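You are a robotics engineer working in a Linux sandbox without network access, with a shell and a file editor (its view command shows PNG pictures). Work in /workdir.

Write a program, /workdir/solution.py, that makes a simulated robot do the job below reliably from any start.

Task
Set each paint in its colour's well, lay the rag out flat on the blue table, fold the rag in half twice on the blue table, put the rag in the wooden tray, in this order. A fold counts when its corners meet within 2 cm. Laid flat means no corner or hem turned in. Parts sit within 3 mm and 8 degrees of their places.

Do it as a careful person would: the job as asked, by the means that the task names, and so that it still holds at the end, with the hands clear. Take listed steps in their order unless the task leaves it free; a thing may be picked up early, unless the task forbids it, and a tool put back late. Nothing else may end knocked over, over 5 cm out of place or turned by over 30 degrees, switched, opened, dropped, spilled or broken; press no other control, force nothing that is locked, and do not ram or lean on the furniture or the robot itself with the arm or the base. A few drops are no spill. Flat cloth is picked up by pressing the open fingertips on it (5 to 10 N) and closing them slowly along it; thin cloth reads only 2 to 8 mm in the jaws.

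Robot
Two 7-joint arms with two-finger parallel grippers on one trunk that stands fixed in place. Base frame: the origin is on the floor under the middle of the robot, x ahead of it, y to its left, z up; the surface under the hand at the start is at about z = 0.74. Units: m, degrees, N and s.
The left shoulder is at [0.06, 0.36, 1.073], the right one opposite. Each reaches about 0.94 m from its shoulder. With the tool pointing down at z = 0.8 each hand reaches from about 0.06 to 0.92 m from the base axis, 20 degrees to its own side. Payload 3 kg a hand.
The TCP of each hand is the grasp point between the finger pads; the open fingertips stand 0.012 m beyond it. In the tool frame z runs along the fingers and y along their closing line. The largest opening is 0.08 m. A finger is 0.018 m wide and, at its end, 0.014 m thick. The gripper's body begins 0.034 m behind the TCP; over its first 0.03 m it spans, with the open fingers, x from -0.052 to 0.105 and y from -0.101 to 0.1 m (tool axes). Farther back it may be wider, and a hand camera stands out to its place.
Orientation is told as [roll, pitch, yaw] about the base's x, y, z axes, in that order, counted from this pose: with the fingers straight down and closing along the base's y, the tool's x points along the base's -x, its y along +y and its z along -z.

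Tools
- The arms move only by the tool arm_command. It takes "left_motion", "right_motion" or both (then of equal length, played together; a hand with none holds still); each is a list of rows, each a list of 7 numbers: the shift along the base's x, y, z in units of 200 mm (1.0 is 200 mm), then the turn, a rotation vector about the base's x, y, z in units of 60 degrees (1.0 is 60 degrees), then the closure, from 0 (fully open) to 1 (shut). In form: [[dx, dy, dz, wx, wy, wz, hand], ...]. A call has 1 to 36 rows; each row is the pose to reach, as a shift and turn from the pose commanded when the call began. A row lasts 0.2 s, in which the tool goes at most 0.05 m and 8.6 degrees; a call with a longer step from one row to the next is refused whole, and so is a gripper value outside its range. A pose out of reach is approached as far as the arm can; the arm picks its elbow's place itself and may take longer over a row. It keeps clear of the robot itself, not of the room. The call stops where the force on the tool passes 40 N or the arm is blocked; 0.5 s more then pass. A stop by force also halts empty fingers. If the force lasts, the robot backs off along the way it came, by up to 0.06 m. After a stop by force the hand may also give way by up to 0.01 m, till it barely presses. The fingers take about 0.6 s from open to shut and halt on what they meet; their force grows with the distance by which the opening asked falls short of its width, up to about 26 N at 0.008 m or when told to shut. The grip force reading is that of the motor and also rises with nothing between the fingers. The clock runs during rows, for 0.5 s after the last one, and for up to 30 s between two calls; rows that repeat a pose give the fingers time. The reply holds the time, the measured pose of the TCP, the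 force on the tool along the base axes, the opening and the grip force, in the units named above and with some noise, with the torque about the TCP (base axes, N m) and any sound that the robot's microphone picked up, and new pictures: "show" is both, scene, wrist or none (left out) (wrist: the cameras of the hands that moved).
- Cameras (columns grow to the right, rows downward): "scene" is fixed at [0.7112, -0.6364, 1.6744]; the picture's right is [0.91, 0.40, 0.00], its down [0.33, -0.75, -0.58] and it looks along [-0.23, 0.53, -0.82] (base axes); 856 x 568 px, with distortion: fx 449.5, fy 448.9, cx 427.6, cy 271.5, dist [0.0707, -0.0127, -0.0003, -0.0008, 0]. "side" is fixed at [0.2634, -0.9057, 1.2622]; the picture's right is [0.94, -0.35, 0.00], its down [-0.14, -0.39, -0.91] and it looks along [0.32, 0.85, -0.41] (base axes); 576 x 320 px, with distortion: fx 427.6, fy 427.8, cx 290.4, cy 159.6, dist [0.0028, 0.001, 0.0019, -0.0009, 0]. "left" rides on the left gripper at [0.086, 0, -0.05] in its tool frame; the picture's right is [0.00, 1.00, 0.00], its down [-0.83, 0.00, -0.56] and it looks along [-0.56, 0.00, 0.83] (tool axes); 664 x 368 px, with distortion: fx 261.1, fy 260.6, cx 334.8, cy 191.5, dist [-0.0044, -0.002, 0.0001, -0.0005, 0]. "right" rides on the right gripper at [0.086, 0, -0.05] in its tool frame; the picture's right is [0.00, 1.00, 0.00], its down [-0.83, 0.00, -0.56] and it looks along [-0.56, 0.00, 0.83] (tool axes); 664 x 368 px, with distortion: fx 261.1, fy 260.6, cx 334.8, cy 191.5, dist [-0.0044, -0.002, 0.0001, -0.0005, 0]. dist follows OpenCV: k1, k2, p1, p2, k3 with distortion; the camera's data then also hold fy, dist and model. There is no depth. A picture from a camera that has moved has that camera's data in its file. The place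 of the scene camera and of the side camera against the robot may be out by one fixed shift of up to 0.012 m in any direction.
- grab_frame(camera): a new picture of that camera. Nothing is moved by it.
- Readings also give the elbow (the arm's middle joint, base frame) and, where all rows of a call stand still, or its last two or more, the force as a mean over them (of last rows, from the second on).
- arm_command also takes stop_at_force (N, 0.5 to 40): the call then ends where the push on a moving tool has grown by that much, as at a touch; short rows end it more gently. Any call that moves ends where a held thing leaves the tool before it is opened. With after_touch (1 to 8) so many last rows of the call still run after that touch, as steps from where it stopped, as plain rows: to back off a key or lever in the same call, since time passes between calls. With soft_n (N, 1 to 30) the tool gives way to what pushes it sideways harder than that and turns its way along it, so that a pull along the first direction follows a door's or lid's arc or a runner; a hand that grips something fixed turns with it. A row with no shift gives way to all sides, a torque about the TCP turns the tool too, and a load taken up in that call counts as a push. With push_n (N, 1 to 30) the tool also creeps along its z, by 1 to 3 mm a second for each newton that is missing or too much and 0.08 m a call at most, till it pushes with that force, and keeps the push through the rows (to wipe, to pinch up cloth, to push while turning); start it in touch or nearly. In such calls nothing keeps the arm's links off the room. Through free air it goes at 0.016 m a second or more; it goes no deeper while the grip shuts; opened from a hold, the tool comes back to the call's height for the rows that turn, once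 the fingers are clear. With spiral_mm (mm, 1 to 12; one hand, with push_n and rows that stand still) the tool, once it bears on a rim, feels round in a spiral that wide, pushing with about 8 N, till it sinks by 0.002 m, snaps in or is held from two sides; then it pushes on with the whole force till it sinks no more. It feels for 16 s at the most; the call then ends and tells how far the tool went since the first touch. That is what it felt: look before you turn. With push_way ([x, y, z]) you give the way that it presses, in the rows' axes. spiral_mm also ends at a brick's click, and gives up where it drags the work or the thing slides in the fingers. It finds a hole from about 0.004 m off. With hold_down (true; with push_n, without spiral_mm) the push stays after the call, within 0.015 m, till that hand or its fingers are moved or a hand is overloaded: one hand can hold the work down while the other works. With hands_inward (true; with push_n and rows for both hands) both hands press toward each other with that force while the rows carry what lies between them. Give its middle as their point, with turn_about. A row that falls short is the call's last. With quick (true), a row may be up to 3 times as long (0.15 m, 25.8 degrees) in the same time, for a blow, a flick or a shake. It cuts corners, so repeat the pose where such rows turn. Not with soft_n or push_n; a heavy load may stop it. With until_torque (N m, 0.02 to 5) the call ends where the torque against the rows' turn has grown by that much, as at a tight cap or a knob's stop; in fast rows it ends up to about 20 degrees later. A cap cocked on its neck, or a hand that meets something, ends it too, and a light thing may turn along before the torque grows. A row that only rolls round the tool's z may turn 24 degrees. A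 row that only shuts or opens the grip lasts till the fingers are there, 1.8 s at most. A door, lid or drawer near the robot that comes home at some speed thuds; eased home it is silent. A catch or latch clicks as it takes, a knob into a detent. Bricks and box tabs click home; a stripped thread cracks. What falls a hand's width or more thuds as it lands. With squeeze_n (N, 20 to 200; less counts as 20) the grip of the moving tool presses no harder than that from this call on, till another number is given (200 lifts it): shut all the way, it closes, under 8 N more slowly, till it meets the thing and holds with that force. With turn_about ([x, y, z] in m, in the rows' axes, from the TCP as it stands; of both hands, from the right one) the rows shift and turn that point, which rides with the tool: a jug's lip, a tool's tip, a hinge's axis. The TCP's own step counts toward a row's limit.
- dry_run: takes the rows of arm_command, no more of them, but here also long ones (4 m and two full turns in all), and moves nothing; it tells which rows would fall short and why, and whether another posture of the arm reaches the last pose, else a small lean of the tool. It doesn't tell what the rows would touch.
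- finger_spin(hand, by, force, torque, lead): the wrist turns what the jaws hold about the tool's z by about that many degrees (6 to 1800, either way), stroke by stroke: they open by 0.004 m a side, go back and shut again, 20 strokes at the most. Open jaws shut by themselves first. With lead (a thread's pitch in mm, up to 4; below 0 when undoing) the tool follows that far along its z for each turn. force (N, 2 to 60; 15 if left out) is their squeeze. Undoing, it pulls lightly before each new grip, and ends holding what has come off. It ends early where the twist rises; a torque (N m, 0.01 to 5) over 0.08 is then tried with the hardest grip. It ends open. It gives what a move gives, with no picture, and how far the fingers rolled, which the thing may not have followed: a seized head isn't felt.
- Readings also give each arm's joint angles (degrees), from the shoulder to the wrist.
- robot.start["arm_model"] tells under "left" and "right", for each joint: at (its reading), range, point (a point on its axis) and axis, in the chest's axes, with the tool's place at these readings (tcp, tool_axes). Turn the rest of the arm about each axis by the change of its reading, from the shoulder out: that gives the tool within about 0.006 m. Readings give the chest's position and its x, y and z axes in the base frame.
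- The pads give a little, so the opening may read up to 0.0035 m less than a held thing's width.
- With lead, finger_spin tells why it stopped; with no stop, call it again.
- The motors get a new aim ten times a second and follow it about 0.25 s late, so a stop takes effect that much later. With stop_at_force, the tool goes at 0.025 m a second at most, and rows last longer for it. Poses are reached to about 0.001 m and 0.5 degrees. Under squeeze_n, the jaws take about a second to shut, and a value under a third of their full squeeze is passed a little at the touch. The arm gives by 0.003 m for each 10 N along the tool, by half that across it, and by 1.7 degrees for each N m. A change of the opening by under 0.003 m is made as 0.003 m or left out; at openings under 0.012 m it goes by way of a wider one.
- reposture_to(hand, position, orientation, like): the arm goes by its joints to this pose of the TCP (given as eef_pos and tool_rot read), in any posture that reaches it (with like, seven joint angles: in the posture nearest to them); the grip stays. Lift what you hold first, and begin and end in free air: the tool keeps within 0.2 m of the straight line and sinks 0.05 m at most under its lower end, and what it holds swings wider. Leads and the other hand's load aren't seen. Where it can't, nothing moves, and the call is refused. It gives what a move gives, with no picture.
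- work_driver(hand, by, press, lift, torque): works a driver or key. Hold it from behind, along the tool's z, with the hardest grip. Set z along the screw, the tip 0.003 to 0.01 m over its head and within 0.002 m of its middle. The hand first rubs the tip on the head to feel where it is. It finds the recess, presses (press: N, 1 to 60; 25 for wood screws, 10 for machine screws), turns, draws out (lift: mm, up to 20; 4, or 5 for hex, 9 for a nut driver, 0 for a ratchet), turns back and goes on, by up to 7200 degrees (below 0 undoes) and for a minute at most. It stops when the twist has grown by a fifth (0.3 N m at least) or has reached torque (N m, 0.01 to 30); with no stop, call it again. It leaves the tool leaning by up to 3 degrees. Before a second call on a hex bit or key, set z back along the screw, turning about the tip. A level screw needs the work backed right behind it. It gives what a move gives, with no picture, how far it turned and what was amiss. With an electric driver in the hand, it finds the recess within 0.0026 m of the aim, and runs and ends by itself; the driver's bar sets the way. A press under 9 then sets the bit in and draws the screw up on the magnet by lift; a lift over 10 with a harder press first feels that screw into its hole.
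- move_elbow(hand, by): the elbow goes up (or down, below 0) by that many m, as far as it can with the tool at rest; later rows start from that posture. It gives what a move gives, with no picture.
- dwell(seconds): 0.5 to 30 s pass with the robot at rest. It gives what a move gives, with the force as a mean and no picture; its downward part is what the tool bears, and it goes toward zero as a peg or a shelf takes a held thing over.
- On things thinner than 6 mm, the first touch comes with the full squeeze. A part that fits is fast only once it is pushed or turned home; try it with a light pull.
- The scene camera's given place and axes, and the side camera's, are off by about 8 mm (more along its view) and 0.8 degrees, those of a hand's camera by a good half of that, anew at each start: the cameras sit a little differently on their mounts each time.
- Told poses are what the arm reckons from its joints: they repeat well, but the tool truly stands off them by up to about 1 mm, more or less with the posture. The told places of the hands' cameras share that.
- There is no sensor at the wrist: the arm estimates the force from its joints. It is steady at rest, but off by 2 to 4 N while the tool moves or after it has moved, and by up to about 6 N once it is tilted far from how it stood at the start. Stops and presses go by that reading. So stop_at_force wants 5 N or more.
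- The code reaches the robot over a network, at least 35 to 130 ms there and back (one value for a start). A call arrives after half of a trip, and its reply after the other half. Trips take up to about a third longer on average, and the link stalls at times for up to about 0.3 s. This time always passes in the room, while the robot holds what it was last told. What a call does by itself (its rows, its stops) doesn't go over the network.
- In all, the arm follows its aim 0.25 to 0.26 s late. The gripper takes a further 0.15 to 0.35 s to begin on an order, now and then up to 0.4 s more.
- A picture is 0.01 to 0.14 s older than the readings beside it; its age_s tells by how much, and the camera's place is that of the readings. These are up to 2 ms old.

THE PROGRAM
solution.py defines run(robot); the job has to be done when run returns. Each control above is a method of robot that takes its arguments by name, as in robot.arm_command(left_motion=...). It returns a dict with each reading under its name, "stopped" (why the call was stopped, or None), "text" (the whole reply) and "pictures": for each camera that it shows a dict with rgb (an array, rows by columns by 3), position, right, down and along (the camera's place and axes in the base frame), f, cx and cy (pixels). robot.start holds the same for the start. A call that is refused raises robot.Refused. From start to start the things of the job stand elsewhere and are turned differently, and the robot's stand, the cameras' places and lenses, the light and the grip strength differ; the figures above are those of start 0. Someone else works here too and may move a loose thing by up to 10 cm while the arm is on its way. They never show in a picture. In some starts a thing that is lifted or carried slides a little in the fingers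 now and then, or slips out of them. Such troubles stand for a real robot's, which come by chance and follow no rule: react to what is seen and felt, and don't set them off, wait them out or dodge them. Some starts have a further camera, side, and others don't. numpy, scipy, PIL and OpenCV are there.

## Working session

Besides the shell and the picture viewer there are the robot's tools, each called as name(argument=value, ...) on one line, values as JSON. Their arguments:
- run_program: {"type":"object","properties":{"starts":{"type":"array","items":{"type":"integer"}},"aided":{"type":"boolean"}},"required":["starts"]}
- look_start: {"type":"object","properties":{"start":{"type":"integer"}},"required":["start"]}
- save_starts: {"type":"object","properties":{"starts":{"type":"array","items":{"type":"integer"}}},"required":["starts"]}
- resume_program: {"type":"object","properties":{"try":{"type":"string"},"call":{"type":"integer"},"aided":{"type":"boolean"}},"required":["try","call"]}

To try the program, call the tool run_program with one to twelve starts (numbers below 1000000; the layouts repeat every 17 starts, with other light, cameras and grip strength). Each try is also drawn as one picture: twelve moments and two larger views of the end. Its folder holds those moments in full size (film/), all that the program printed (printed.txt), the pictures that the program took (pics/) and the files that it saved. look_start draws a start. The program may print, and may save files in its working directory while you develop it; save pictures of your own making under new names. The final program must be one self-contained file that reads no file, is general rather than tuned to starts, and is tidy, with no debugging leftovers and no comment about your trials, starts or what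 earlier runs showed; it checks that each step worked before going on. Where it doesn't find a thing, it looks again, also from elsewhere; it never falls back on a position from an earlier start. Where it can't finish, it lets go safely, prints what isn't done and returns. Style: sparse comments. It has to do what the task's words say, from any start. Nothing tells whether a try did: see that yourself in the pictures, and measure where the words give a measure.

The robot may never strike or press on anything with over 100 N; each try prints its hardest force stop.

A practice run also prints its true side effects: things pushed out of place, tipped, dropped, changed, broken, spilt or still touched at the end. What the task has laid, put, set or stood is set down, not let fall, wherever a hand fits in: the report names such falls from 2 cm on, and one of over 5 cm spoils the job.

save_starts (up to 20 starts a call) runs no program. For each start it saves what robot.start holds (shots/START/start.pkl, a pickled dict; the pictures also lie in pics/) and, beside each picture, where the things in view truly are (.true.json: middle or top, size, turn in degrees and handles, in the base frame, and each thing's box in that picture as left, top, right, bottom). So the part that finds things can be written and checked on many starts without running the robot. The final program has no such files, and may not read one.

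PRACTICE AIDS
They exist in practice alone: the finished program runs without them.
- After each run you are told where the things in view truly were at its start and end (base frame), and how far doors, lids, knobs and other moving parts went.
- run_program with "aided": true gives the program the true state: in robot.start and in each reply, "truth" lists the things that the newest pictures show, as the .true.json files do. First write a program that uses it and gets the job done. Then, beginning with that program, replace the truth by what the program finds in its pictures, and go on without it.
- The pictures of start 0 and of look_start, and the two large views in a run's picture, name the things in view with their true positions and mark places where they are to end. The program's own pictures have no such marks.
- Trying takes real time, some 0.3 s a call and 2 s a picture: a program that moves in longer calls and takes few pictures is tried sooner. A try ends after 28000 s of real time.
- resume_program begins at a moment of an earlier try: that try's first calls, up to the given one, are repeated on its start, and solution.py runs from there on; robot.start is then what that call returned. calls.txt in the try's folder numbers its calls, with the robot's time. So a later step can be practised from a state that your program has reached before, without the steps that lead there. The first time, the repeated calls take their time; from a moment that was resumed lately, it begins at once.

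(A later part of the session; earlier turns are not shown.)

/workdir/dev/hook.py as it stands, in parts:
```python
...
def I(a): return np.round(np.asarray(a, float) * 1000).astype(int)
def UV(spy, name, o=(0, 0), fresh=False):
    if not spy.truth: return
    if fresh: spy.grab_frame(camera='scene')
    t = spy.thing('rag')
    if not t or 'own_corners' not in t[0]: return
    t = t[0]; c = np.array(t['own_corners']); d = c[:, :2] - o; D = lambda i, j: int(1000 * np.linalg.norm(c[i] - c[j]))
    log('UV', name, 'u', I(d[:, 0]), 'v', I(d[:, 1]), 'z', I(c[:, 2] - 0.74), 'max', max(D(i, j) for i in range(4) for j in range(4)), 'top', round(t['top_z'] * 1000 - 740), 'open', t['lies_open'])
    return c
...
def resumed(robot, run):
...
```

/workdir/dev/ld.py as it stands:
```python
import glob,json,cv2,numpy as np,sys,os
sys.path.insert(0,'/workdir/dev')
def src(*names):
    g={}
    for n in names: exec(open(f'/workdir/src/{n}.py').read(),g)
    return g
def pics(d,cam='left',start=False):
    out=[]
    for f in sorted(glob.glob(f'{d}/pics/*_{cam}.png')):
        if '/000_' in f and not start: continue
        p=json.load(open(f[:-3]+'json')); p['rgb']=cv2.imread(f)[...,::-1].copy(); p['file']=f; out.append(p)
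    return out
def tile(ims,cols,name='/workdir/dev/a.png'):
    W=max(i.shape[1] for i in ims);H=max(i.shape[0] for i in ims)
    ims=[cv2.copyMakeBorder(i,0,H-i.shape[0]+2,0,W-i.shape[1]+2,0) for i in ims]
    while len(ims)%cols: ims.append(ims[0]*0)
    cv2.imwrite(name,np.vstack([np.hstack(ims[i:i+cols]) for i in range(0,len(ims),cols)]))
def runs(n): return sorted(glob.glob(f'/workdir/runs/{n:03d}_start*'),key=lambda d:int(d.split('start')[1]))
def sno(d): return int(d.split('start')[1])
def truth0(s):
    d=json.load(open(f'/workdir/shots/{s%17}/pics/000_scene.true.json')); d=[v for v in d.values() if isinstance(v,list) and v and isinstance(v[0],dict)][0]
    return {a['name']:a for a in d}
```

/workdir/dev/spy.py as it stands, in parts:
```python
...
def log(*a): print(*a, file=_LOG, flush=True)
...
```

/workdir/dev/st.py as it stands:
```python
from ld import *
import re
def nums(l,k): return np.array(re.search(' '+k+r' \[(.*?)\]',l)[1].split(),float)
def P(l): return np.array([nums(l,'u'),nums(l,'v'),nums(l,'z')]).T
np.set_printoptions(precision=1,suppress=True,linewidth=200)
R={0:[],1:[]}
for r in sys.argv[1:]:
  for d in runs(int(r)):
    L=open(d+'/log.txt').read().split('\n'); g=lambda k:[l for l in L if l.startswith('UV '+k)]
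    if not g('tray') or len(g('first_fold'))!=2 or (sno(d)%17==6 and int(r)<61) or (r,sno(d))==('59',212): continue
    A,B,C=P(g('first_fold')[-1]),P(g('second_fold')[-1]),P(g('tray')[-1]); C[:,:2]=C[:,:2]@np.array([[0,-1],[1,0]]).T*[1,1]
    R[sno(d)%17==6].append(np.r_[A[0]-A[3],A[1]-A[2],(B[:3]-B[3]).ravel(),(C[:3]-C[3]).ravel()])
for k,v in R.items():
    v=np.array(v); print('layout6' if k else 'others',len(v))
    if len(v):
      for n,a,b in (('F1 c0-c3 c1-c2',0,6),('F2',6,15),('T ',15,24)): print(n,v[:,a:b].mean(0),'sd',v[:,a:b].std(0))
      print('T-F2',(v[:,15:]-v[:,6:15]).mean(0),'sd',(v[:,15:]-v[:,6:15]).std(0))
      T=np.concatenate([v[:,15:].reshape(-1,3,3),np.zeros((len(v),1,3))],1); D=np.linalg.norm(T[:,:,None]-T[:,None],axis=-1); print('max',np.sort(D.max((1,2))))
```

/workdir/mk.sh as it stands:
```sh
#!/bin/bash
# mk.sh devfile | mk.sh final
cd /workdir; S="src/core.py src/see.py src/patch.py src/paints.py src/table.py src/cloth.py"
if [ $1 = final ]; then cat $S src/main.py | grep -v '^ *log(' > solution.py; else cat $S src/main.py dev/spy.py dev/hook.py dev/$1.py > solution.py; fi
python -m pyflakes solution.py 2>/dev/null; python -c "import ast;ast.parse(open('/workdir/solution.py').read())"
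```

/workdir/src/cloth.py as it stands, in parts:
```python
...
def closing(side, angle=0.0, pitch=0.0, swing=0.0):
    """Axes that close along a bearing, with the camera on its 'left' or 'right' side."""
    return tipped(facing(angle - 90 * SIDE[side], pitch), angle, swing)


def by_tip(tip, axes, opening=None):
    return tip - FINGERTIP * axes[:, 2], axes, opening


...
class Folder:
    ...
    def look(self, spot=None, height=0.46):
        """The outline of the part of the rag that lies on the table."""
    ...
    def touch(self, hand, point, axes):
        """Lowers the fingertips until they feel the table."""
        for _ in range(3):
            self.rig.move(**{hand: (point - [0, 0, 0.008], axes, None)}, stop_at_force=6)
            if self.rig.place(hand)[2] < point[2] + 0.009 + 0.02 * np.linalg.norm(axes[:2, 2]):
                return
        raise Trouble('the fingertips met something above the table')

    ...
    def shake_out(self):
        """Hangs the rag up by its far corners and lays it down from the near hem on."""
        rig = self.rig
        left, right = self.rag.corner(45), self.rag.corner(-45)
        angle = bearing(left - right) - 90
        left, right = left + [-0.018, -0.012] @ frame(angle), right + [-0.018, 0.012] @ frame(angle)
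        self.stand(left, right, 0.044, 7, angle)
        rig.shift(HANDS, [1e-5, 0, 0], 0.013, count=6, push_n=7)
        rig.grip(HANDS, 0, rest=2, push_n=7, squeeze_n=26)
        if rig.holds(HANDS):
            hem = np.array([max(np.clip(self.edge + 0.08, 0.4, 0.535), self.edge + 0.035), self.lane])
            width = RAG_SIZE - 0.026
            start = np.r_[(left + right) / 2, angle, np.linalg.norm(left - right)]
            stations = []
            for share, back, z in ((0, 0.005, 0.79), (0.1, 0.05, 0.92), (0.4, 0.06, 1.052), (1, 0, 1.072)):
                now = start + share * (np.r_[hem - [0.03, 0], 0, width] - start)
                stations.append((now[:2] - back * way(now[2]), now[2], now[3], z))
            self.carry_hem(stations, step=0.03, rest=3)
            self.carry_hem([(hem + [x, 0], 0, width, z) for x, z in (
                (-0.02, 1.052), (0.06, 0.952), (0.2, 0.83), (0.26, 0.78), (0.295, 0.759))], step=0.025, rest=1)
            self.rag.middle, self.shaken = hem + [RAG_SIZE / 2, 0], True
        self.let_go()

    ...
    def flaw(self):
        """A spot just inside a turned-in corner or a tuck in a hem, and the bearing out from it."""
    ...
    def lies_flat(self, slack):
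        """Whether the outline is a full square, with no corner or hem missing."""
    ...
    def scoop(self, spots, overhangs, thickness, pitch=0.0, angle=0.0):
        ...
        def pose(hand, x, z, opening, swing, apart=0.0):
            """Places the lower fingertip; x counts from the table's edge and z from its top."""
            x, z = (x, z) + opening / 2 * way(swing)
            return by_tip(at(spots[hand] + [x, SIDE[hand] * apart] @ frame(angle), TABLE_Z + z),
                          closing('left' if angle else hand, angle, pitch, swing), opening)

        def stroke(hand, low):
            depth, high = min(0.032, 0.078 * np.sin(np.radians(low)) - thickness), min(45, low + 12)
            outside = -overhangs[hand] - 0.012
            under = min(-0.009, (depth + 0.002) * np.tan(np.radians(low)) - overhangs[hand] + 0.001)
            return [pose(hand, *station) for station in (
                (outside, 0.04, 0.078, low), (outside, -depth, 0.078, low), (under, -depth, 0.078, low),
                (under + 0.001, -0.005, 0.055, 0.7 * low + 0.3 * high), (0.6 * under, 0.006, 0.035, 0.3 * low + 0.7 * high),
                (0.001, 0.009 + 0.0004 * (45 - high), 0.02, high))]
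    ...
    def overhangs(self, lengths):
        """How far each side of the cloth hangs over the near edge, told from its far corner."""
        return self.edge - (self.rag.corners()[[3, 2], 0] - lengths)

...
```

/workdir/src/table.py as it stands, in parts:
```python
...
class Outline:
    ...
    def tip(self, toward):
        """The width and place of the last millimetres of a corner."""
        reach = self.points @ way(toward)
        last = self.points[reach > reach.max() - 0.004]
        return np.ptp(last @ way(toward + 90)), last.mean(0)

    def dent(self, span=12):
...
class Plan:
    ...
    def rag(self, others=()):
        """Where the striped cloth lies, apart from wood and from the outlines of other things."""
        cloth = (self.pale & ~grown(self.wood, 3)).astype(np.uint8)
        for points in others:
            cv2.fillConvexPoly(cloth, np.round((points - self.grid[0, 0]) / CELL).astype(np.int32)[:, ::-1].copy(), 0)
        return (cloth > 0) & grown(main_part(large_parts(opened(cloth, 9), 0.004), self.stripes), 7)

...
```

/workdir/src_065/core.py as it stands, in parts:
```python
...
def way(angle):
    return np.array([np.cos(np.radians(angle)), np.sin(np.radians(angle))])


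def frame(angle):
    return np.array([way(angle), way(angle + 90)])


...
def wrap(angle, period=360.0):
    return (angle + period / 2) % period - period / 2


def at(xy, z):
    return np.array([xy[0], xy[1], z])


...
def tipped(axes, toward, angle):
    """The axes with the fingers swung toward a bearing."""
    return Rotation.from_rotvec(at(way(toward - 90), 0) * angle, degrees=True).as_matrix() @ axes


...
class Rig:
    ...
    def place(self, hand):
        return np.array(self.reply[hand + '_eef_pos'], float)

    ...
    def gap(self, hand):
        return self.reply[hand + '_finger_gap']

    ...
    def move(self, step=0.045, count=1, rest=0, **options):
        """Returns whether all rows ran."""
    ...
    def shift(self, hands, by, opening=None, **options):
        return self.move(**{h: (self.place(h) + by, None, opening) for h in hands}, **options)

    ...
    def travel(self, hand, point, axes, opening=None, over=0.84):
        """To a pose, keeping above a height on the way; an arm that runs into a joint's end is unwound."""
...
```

```bash
cd /workdir && cat > dev/r6.py <<'E'

def run(robot):
    spy, rig, f = resumed(robot, 65)
    f.look([f.edge + 0.22, f.lane]); start, out = f.flaw()
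    start = np.array([f.edge + 0.329, 0.146]) - 0.022 * way(out)
    hand = 'left'; axes = tipped(closing(hand, wrap(out, 180)), out, 2)
    point = by_tip(at(start, 0.741), axes)[0]
    rig.travel(hand, at(point, 0.785), axes, 0.0); f.touch(hand, point, axes)
    UV(rig.robot, 'touch', (f.edge, 0), True); p = rig.place(hand)
    for i in range(1, 9):
        rig.move(left=(at(p[:2] + 0.004 * i * way(out), rig.place(hand)[2] - 0.0005), None, 0.008 * i), step=0.012, count=2, rest=1, push_n=4, push_way=[0, 0, -1])
        log('N face', I(rig.place(hand)[:2] + (rig.gap(hand) / 2 + 0.014) * way(out) - [f.edge, 0]), I(rig.place(hand)[2]))
        UV(rig.robot, 'step', (f.edge, 0), True)
    rig.shift([hand], [0, 0, 0.06], step=0.02)
    f.look(); log(f.lies_flat(0.014), f.rag.tip(45))
E
./mk.sh r6
```

```text
(no output)
```

resume_program(try="065_start237", call=184, aided=true)

```text
start 237: the program ran to its end; ended at 313 s after 24 calls; force stops 0; side effects: cloth tray was pushed out of place; picture: runs/068_start237/film.png
truly, at the start (base frame, m): enamel palette middle [0.633, 0.579, 0.745], turned -103.0 degrees; paint pan middle [0.483, 0.574, 0.751], turned -86.0 degrees; paint pan middle [0.49, 0.481, 0.751], turned -81.0 degrees; paint pan middle [0.476, 0.666, 0.751], turned -91.0 degrees; paint pan middle [0.479, 0.62, 0.751], turned -81.0 degrees; paint pan middle [0.486, 0.527, 0.751], turned -91.0 degrees; rag middle [0.616, 0.246, 0.754], its own corners [[0.476, 0.337, 0.741], [0.481, 0.172, 0.746], [0.752, 0.115, 0.741], [0.751, 0.337, 0.741]], 57% lying open; blue table top [0.745, 0.24, 0.74], turned 90.0 degrees; cloth tray top [0.59, 0.034, 0.745], turned -67.0 degrees; grey paint tray middle [0.483, 0.574, 0.745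], turned -86.0 degrees; wooden tray middle [0.59, 0.034, 0.755], turned -67.0 degrees
truly, at the end (base frame, m): enamel palette middle [0.632, 0.578, 0.745], turned -103.0 degrees; paint pan middle [0.66, 0.66, 0.752], turned -103.0 degrees; paint pan middle [0.651, 0.618, 0.752], turned -103.0 degrees; paint pan middle [0.641, 0.576, 0.752], turned -103.0 degrees; paint pan middle [0.632, 0.534, 0.752], turned -102.0 degrees; paint pan middle [0.622, 0.492, 0.752], turned -103.0 degrees; rag middle [0.594, 0.019, 0.741], its own corners [[0.437, 0.183, 0.741], [0.427, -0.135, 0.744], [0.742, -0.14, 0.741], [0.743, 0.166, 0.76]], 100% lying open; blue table top [0.745, 0.24, 0.74], turned 90.0 degrees; cloth tray top [0.602, -0.315, 0.745], turned -90.0 degrees; wooden tray middle [0.602, -0.315, 0.755], turned -90.0 degrees
```

```bash
cd /workdir; d=$(ls -d runs/* | tail -1); echo $d; grep -E '^(UV|SEE|True|False|N )' $d/log.txt | cut -c1-190
```

```text
runs/068_start237
SEE run1 u [ 42  31 348 358] v [ 182 -136 -139  151] size [324 323] angle -2.0 area 0.949
UV run1 u [ 42  30 347 329] v [ 183 -136 -140  146] z [1 4 1 8] max 444 top 8 open 1.0
UV touch u [ 42  30 347 329] v [ 183 -136 -140  146] z [1 4 1 8] max 444 top 8 open 1.0
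N face [328 146] 754
UV step u [ 42  30 347 330] v [ 183 -136 -140  147] z [1 4 1 8] max 444 top 9 open 1.0
N face [335 151] 754
UV step u [ 42  30 347 337] v [ 183 -136 -140  152] z [1 4 1 8] max 444 top 10 open 1.0
N face [342 157] 754
UV step u [ 42  30 347 344] v [ 183 -136 -140  158] z [1 4 1 8] max 444 top 9 open 1.0
N face [346 162] 754
UV step u [ 42  30 347 349] v [ 183 -136 -140  170] z [ 1  4  1 12] max 444 top 12 open 1.0
N face [352 167] 755
UV step u [ 42  30 347 355] v [ 183 -136 -140  176] z [1 4 1 3] max 450 top 5 open 1.0
N face [358 174] 755
UV step u [ 42  32 347 356] v [ 183 -135 -140  177] z [1 4 1 2] max 449 top 6 open 1.0
N face [363 177] 755
UV step u [ 42  32 347 355] v [ 183 -135 -140  175] z [1 4 1 2] max 447 top 6 open 1.0
N face [370 184] 755
UV step u [ 42  32 347 347] v [ 183 -135 -140  166] z [ 1  4  1 20] max 444 top 20 open 1.0
SEE run2 u [ 42  33 347 356] v [ 183 -134 -139  173] size [326 322] angle -1.2 area 0.955
UV run2 u [ 42  32 347 348] v [ 183 -135 -140  166] z [ 1  4  1 20] max 444 top 20 open 1.0
False (np.float64(0.016970562748477136), array([0.7496, 0.17  ]))
```

```bash
cd /workdir/dev && python f3.py 2 59 61 63 64 65 | awk '$4<30' | cut -c1-230; echo; python f3.py 2 63 64 65 | awk '$4>=30' | cut -c1-230; python st.py 61 63 64 65
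```

```text
59 210 low 18 oh 16 true  17, 18 gap 2.4 2.8 tip  10, 20 held x  -8, -7 z  14, 10 | far seen-true  -3 shift   0,  0   0,  1 | land-tip  27, 20 d   2, -5 dy   1, -2
59 227 low 18 oh 17 true  14, 18 gap 2.2 2.6 tip   9, 20 held x  -5, -5 z  11, 10 | far seen-true  -1 shift   0,  0   3,  5 | land-tip  21, 19 d  -3, -5 dy   2, -2
59 244 low 18 oh 18 true  18, 18 gap 2.3 2.0 tip  10, 20 held x  -8, -4 z  13,  6 | far seen-true   1 shift   0,  0   6,  8 | land-tip  27, 19 d   4, -4 dy  14,  5
59 261 low 18 oh 18 true  16, 18 gap 1.6 2.7 tip  10, 20 held x  -7,  0 z  12, -4 | far seen-true   0 shift   0,  0   0,  1 | land-tip  21, 12 d  -2,-11 dy   3,  0
61   6 low 18 oh 17 true  17, 18 gap 2.6 2.9 tip   9, 20 held x  -8, -6 z  15, 11 | far seen-true  -2 shift   0,  0   1,  2 | land-tip  30, 22 d   5, -3 dy   1,  1
61  23 low 18 oh 16 true  18, 18 gap 2.1 2.6 tip  10, 20 held x  -6, -2 z  12,  3 | far seen-true   2 shift   0,  0   1,  4 | land-tip  26, 15 d   6, -5 dy  13,  1
61  57 low 18 oh 16 true  18, 17 gap 2.5 2.5 tip  10, 20 held x  -8, -5 z  14,  7 | far seen-true  -1 shift   0,  0   2,  5 | land-tip  27, 18 d   4, -5 dy   6,  2
63  40 low 18 oh 15 true  17, 19 gap 2.6 4.7 tip  10, 20 held x -11, -9 z  19, 14 | far seen-true   1 shift  -6, -5 -10, -9 | land-tip  56, 50 d  42, 36 dy   9, 11
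63  74 low 18 oh 17 true  19, 17 gap 2.6 3.7 tip   9, 21 held x  -8, -7 z  16, 12 | far seen-true   0 shift  -3, -3  -5, -4 | land-tip  37, 32 d  20, 15 dy   2,  0
63  91 low 17 oh 18 true  16, 15 gap 2.6 2.7 tip  10, 20 held x  -8, -6 z  14,  9 | far seen-true   2 shift   0,  0   0,  3 | land-tip  31, 23 d  16,  8 dy   0,  2
64  40 low 17 oh 15 true  17, 17 gap 2.6 3.6 tip  10, 20 held x -10, -7 z  20, 13 | far seen-true   2 shift  -2, -2  -4, -4 | land-tip  45, 37 d  26, 18 dy   5,  3
64  74 low 17 oh 18 true  20, 18 gap 2.6 2.6 tip  10, 20 held x  -8, -7 z  16, 12 | far seen-true   1 shift   1,  1   4,  7 | land-tip  34, 26 d  12,  4 dy  -1, -4
64 278 low 18 oh 16 true  17, 17 gap 2.5 1.9 tip   9, 20 held x  -7, -3 z  12,  4 | far seen-true  -3 shift   1,  0   2,  4 | land-tip  27, 17 d   0,-10 dy  13,  3
64 295 low 18 oh 15 true  18, 16 gap 2.8 3.5 tip  10, 20 held x -10, -7 z  19, 12 | far seen-true  -1 shift  -4, -4  -8, -7 | land-tip  40, 32 d  19, 11 dy   0, -1
65  40 low 18 oh 20 true  21, 21 gap 2.3 2.3 tip   9, 20 held x -11,  4 z  20, -8 | far seen-true  13 shift   0,  0   6, 11 | land-tip  40, 21 d  27,  8 dy  11, 16
65  74 low 18 oh 22 true  21, 22 gap 2.6 2.0 tip  10, 20 held x  -9, -8 z  17, 14 | far seen-true  -4 shift   0,  0   7, 11 | land-tip  45, 39 d  13,  7 dy  26, 27
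65 295 low 17 oh 21 true  22, 19 gap 2.8 2.4 tip  10, 20 held x  -9, -6 z  18, 12 | far seen-true  -2 shift   1,  0   7,  9 | land-tip  31, 23 d   3, -5 dy   4,  6
65 312 low 18 oh 20 true  23, 20 gap 2.2 2.5 tip  10, 20 held x  -6, -1 z  15,  3 | far seen-true  -2 shift   1,  1   5,  6 | land-tip -50, 13 d -77,-14 dy 126,  2
65 329 low 17 oh 22 true  23, 16 gap 2.7 2.7 tip  10, 20 held x -11, -5 z  18,  7 | far seen-true  13 shift   0,  1   8, 10 | land-tip  41, 27 d  26, 12 dy -13,-10
65 346 low 17 oh 21 true  22, 21 gap 2.2 2.0 tip  10, 20 held x  -9, -5 z  18, 10 | far seen-true  -2 shift   0,  0   6,  7 | land-tip  30, 20 d   1, -9 dy  17,  4

63 212 low 42 oh 16 true  17, 16 gap 2.8 2.8 tip   8, 16 held x -14,-12 z  14, 11 | far seen-true  -1 shift   0,  0  -2, -2 | land-tip  35, 30 d  12,  7 dy   3,  4
63 222 low 34 oh 17 true  19, 18 gap 2.7 2.7 tip   9, 17 held x -16,-13 z  15, 11 | far seen-true  -2 shift   0,  0  -2, -2 | land-tip  34, 29 d   8,  3 dy   5,  3
63 223 low 42 oh 17 true  20, 20 gap 2.6 2.6 tip   8, 16 held x -15,-14 z  15, 13 | far seen-true   4 shift   0,  0 -89,-89 | land-tip  30, 27 d   9,  6 dy  -3, -5
63 224 low 42 oh 17 true  20, 19 gap 2.9 2.9 tip   8, 15 held x -16,-14 z  17, 14 | far seen-true  -2 shift   0,  0 -48,-46 | land-tip  36, 31 d   8,  3 dy  -1, -3
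63 225 low 42 oh 19 true  19, 21 gap 2.7 2.7 tip   8, 16 held x -14,-13 z  15, 13 | far seen-true   2 shift   0,  0 -45,-45 | land-tip  30, 27 d   7,  4 dy   1,  1
63 226 low 42 oh 18 true  21, 21 gap 2.7 2.7 tip   8, 17 held x -17,-13 z  16, 11 | far seen-true   6 shift   0,  0 -45,-42 | land-tip  38, 30 d  18, 10 dy   2,  2
63 228 low 42 oh 15 true  15, 15 gap 2.6 2.9 tip   8, 16 held x -13,-11 z  14, 11 | far seen-true   0 shift   0,  0  -2,  2 | land-tip  32, 28 d  10,  6 dy   4,  2
63 229 low 42 oh 17 true  18, 16 gap 2.8 2.8 tip   9, 16 held x -14,-12 z  15, 11 | far seen-true  -1 shift   1,  0  -1,  1 | land-tip  32, 28 d   7,  3 dy   3,  3
64 221 low 42 oh 18 true  20, 18 gap 2.8 2.8 tip   7, 16 held x -15,-11 z  16, 11 | far seen-true   1 shift   0,  0   0,  3 | land-tip  34, 27 d   7,  0 dy   5,  3
64 230 low 42 oh 18 true  20, 20 gap 2.7 2.7 tip   8, 17 held x -15,-13 z  15, 12 | far seen-true   4 shift   0,  0  -2, -1 | land-tip  37, 33 d  13,  9 dy   2,  4
64 231 low 42 oh 16 true  17, 18 gap 2.6 2.9 tip   7, 17 held x -12,-11 z  12, 11 | far seen-true   0 shift   0,  0   0,  0 | land-tip  32, 29 d   6,  3 dy   2,  0
64 232 low 42 oh 15 true  18, 17 gap 2.5 3.0 tip   8, 16 held x -15,-13 z  15, 12 | far seen-true  -1 shift   0,  0  -5, -4 | land-tip  37, 33 d  11,  7 dy   6,  2
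64 233 low 42 oh 19 true  20, 15 gap 2.7 2.7 tip   8, 16 held x -16,-11 z  16, 10 | far seen-true  -1 shift   0,  0 -42,-41 | land-tip  34, 26 d   4, -4 dy   3,  3
64 239 low 30 oh 18 true  19, 18 gap 2.7 2.8 tip   9, 17 held x -14,-13 z  15, 14 | far seen-true  -3 shift   0,  0  -3, -3 | land-tip  34, 30 d   4,  0 dy   3,  1
64 240 low 42 oh 17 true  19, 18 gap 2.8 2.8 tip   9, 16 held x -15,-13 z  15, 11 | far seen-true   1 shift   0,  0 -89,-88 | land-tip  33, 27 d   8,  2 dy   2,  4
65 234 low 42 oh 15 true  18, 15 gap 2.5 2.7 tip   8, 16 held x -14, -8 z  15,  8 | far seen-true  -3 shift   0,  0  -5, -3 | land-tip  31, 24 d   3, -4 dy   5, -1
65 235 low 42 oh 17 true  16, 19 gap 2.6 2.7 tip   8, 17 held x -12,-13 z  12, 12 | far seen-true  -1 shift   0,  0  -2, -1 | land-tip  29, 27 d   1, -1 dy   1, -2
65 236 low 42 oh 18 true  19, 20 gap 2.8 2.8 tip   8, 16 held x -15,-13 z  16, 13 | far seen-true   0 shift   0,  0  -5, -5 | land-tip  35, 30 d   6,  1 dy   2,  2
65 241 low 42 oh 18 true  20, 18 gap 2.6 2.9 tip   7, 16 held x -15,-12 z  16, 11 | far seen-true   2 shift   0,  0 -46,-45 | land-tip  34, 29 d   9,  4 dy   8,  5
65 242 low 42 oh 18 true  18, 20 gap 2.6 2.9 tip   8, 16 held x -14,-13 z  14, 12 | far seen-true   3 shift   1,  0 -50,-50 | land-tip  29, 26 d   4,  1 dy  -1, -1
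others 28
F1 c0-c3 c1-c2 [-1.7  0.9  6.6 -0.5  0.5  2.4] sd [2.8 1.7 4.6 1.9 2.  1. ]
F2 [ 1.9  1.4  3.8  6.6  1.7  6.9  2.3  0.4 12.3] sd [1.4 2.7 3.  4.  2.8 2.6 3.6 3.1 1.6]
T  [ 3.2 -0.   3.5  3.   1.7  5.7 -2.1 -0.3 12.3] sd [2.4 3.4 2.1 4.2 4.6 1.6 3.7 4.5 1.4]
T-F2 [ 1.3 -1.4 -0.3 -3.6 -0.  -1.1 -4.4 -0.7  0. ] sd [1.8 1.9 1.6 1.7 3.2 1.5 1.7 3.3 1.1]
max [ 9.1 11.1 11.1 11.6 12.1 12.6 13.  13.  13.3 13.3 13.6 13.7 14.1 14.2 14.3 14.5 14.7 15.5 15.6 16.1 16.3 16.4 16.7 16.9 17.2 17.9 18.5 19.1]
layout6 14
F1 c0-c3 c1-c2 [ 0.8 -1.  10.1 -1.9 -0.7  2.9] sd [10.   3.9  3.8  6.   2.2  1.9]
F2 [ 0.9 -1.1  5.9  6.3 13.1  7.3  1.8  1.8 11.8] sd [ 3.9  9.6  3.3 24.9 32.1  4.7  9.9  5.4  3.9]
T  [-1.1  5.1  5.7 11.9 18.1  7.5  5.9 11.7  9.4] sd [21.3 23.3  6.2 46.5 43.1  7.8 23.3 36.9  3. ]
T-F2 [-2.   6.3 -0.1  5.6  5.   0.2  4.1  9.9 -2.4] sd [23.  21.3  7.3 26.  15.5  8.7 17.  32.9  4.6]
max [ 11.2  13.2  13.7  14.5  15.1  17.4  17.7  18.8  19.7  19.7  35.5  84.3 172.  201. ]
```

```bash
cd /workdir && ls runs/064_start40/film; python - <<'E'
import cv2,glob
f=sorted(glob.glob('/workdir/runs/064_start40/film/*'))
a=cv2.imread(f[6]); print(a.shape); b=cv2.imread('/workdir/runs/064_start40/pics/000_scene.png'); 
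import numpy as np
h=min(a.shape[0],b.shape[0]); cv2.imwrite('dev/a.png',np.hstack([cv2.resize(b,None,fx=h/b.shape[0],fy=h/b.shape[0])[:h],cv2.resize(a,None,fx=h/a.shape[0],fy=h/a.shape[0])[:h]]))
E
grep -n -E '^(N |>> scoop|#.*reposture)' runs/064_start40/log.txt | cut -c1-140 | head -40
```

```text
00_0s.png
01_28s.png
02_52s.png
03_74s.png
04_106s.png
05_134s.png
06_170s.png
07_213s.png
08_252s.png
09_312s.png
10_389s.png
11_444s.png
(400, 640, 3)
22:#13 t=25.5 (6s) reposture_to hand=left position=[0.45, 0.42, 1.0] orientation=[0.0, 0.0, -59.99999999999999] like=[-5, -15, 0, 145, 0, 50
42:N table 245 lane 0 end -565
231:N dent 1
232:N lay_flat None
274:N align [-9 -1]
275:>> scoop from first_fold
281:#110 t=213.3 (5s) reposture_to hand=left position=[0.5848492424049175, 0.17571812219571648, 0.9118198051533947] orientation=[45.00000000
283:#111 t=216.7 (5s) reposture_to hand=right position=[0.5848492424049175, -0.1956960913666569, 0.9118198051533947] orientation=[-45.000000
285:N low 18 [20 23]
302:N shut_first_fold1 True 0.0018 0.0021
314:N far [array([296, 157]), array([ 301, -160])] [20 23]
327:N turn_over True
336:N first_fold True
340:#133 t=248.5 (2s) reposture_to hand=left position=[0.45, 0.42, 1.0] orientation=[0.0, 0.0, -59.99999999999999] like=[-5, -15, 0, 145, 0,
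354:#139 t=264.9 (3s) reposture_to hand=right position=[0.45, -0.42, 1.0] orientation=[0.0, 0.0, 59.99999999999999] like=[-5, -15, 0, 145, 0
380:>> scoop from second_fold
386:#152 t=297.3 (5s) reposture_to hand=left position=[0.5850346661613933, 0.10207846251194438, 0.9116343813969189] orientation=[45.63291501
388:#153 t=302.7 (8s) reposture_to hand=right position=[0.5850346661613933, -0.12291141806768185, 0.9116343813969189] orientation=[-45.63291
390:N low 17 [22 15]
407:N shut_second_fold1 True 0.0036 0.0026
418:N far [array([301, -70])] [15]
431:N turn_over True
435:#171 t=337.2 (4s) reposture_to hand=right position=[0.45, -0.42, 1.0] orientation=[0.0, 0.0, 59.99999999999999] like=[-5, -15, 0, 145, 0
442:N second_fold True
484:>> scoop from take_square
489:#193 t=388.1 (3s) reposture_to hand=right position=[0.462895807870288, -0.4889753796208243, 0.9118198051533947] orientation=[45.00000000
491:N low 42 [27]
502:N shut_take_square1 True 0.0801 0.0021
505:N take_square True
522:N lay_in_tray True
529:N in_tray False [174 208]
536:#212 t=420.1 (1s) reposture_to hand=left position=[0.45, 0.42, 1.0] orientation=[0.0, 0.0, -59.99999999999999] like=[-5, -15, 0, 145, 0,
538:#213 t=423.7 (3s) reposture_to hand=right position=[0.45, -0.42, 1.0] orientation=[0.0, 0.0, 59.99999999999999] like=[-5, -15, 0, 145, 0
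540:#214 t=424.4 (1s) reposture_to hand=left position=[0.45, 0.42, 1.0] orientation=[0.0, 0.0, -59.99999999999999] like=[-5, -15, 0, 145, 0,
542:#215 t=425.2 (1s) reposture_to hand=right position=[0.45, -0.42, 1.0] orientation=[0.0, 0.0, 59.99999999999999] like=[-5, -15, 0, 145, 0
568:N time 444.3 226 971
```

View /workdir/dev/a.png

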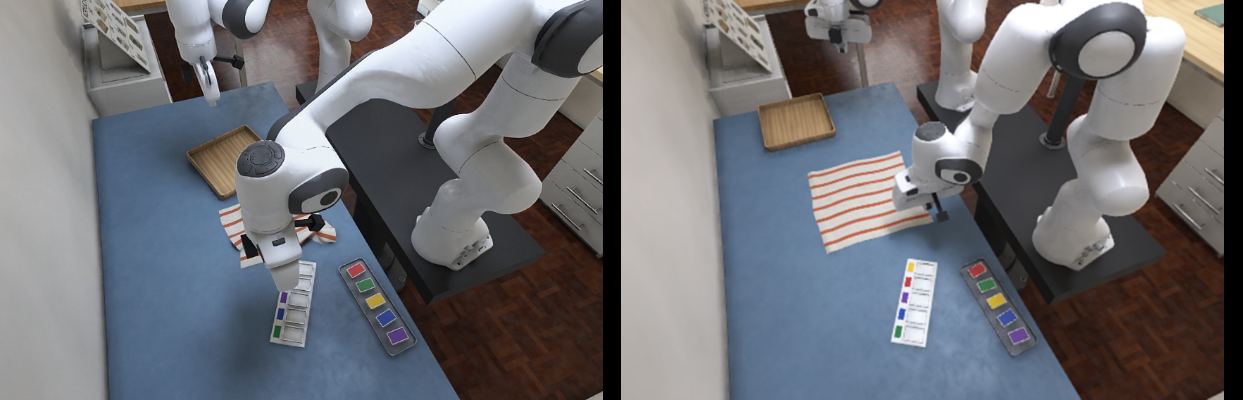

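```bash
cd /workdir && python - <<'E'
p='src/cloth.py'; s=open(p).read()
s=s.replace('''            under = min(-0.009, (depth + 0.002) * np.tan(np.radians(low)) - overhangs[hand] + 0.001)
            return [pose(hand, *station) for station in (
                (outside, 0.04, 0.078, low), (outside, -depth, 0.078, low), (under, -depth, 0.078, low),
''','''            near, under = np.minimum(-0.009, (depth + np.array([-0.014, 0.005])) * np.tan(np.radians(low)) - overhangs[hand])
            return [pose(hand, *station) for station in (
                (outside, 0.04, 0.078, low), (outside, -depth, 0.078, low), (near, -depth, 0.078, low),
''')
s=s.replace("left + [-0.018, -0.012] @ frame(angle)","left + [-0.011, -0.012] @ frame(angle)")
open(p,'w').write(s)
p='src/table.py'; s=open(p).read()
s=s.replace('''        last = self.points[reach > reach.max() - 0.004]
        return np.ptp(last @ way(toward + 90)), last.mean(0)
''','''        last, more = (self.points[reach > reach.max() - depth] @ way(toward + 90) for depth in (0.004, 0.01))
        return np.ptp(last), np.array([reach.max() - 0.002, (more.min() + more.max()) / 2]) @ frame(toward)
''')
open(p,'w').write(s)
E
./mk.sh r5; python dev/fake.py | tail -3
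```

```text
N time 0.0 234 8
Done
234 calls
```

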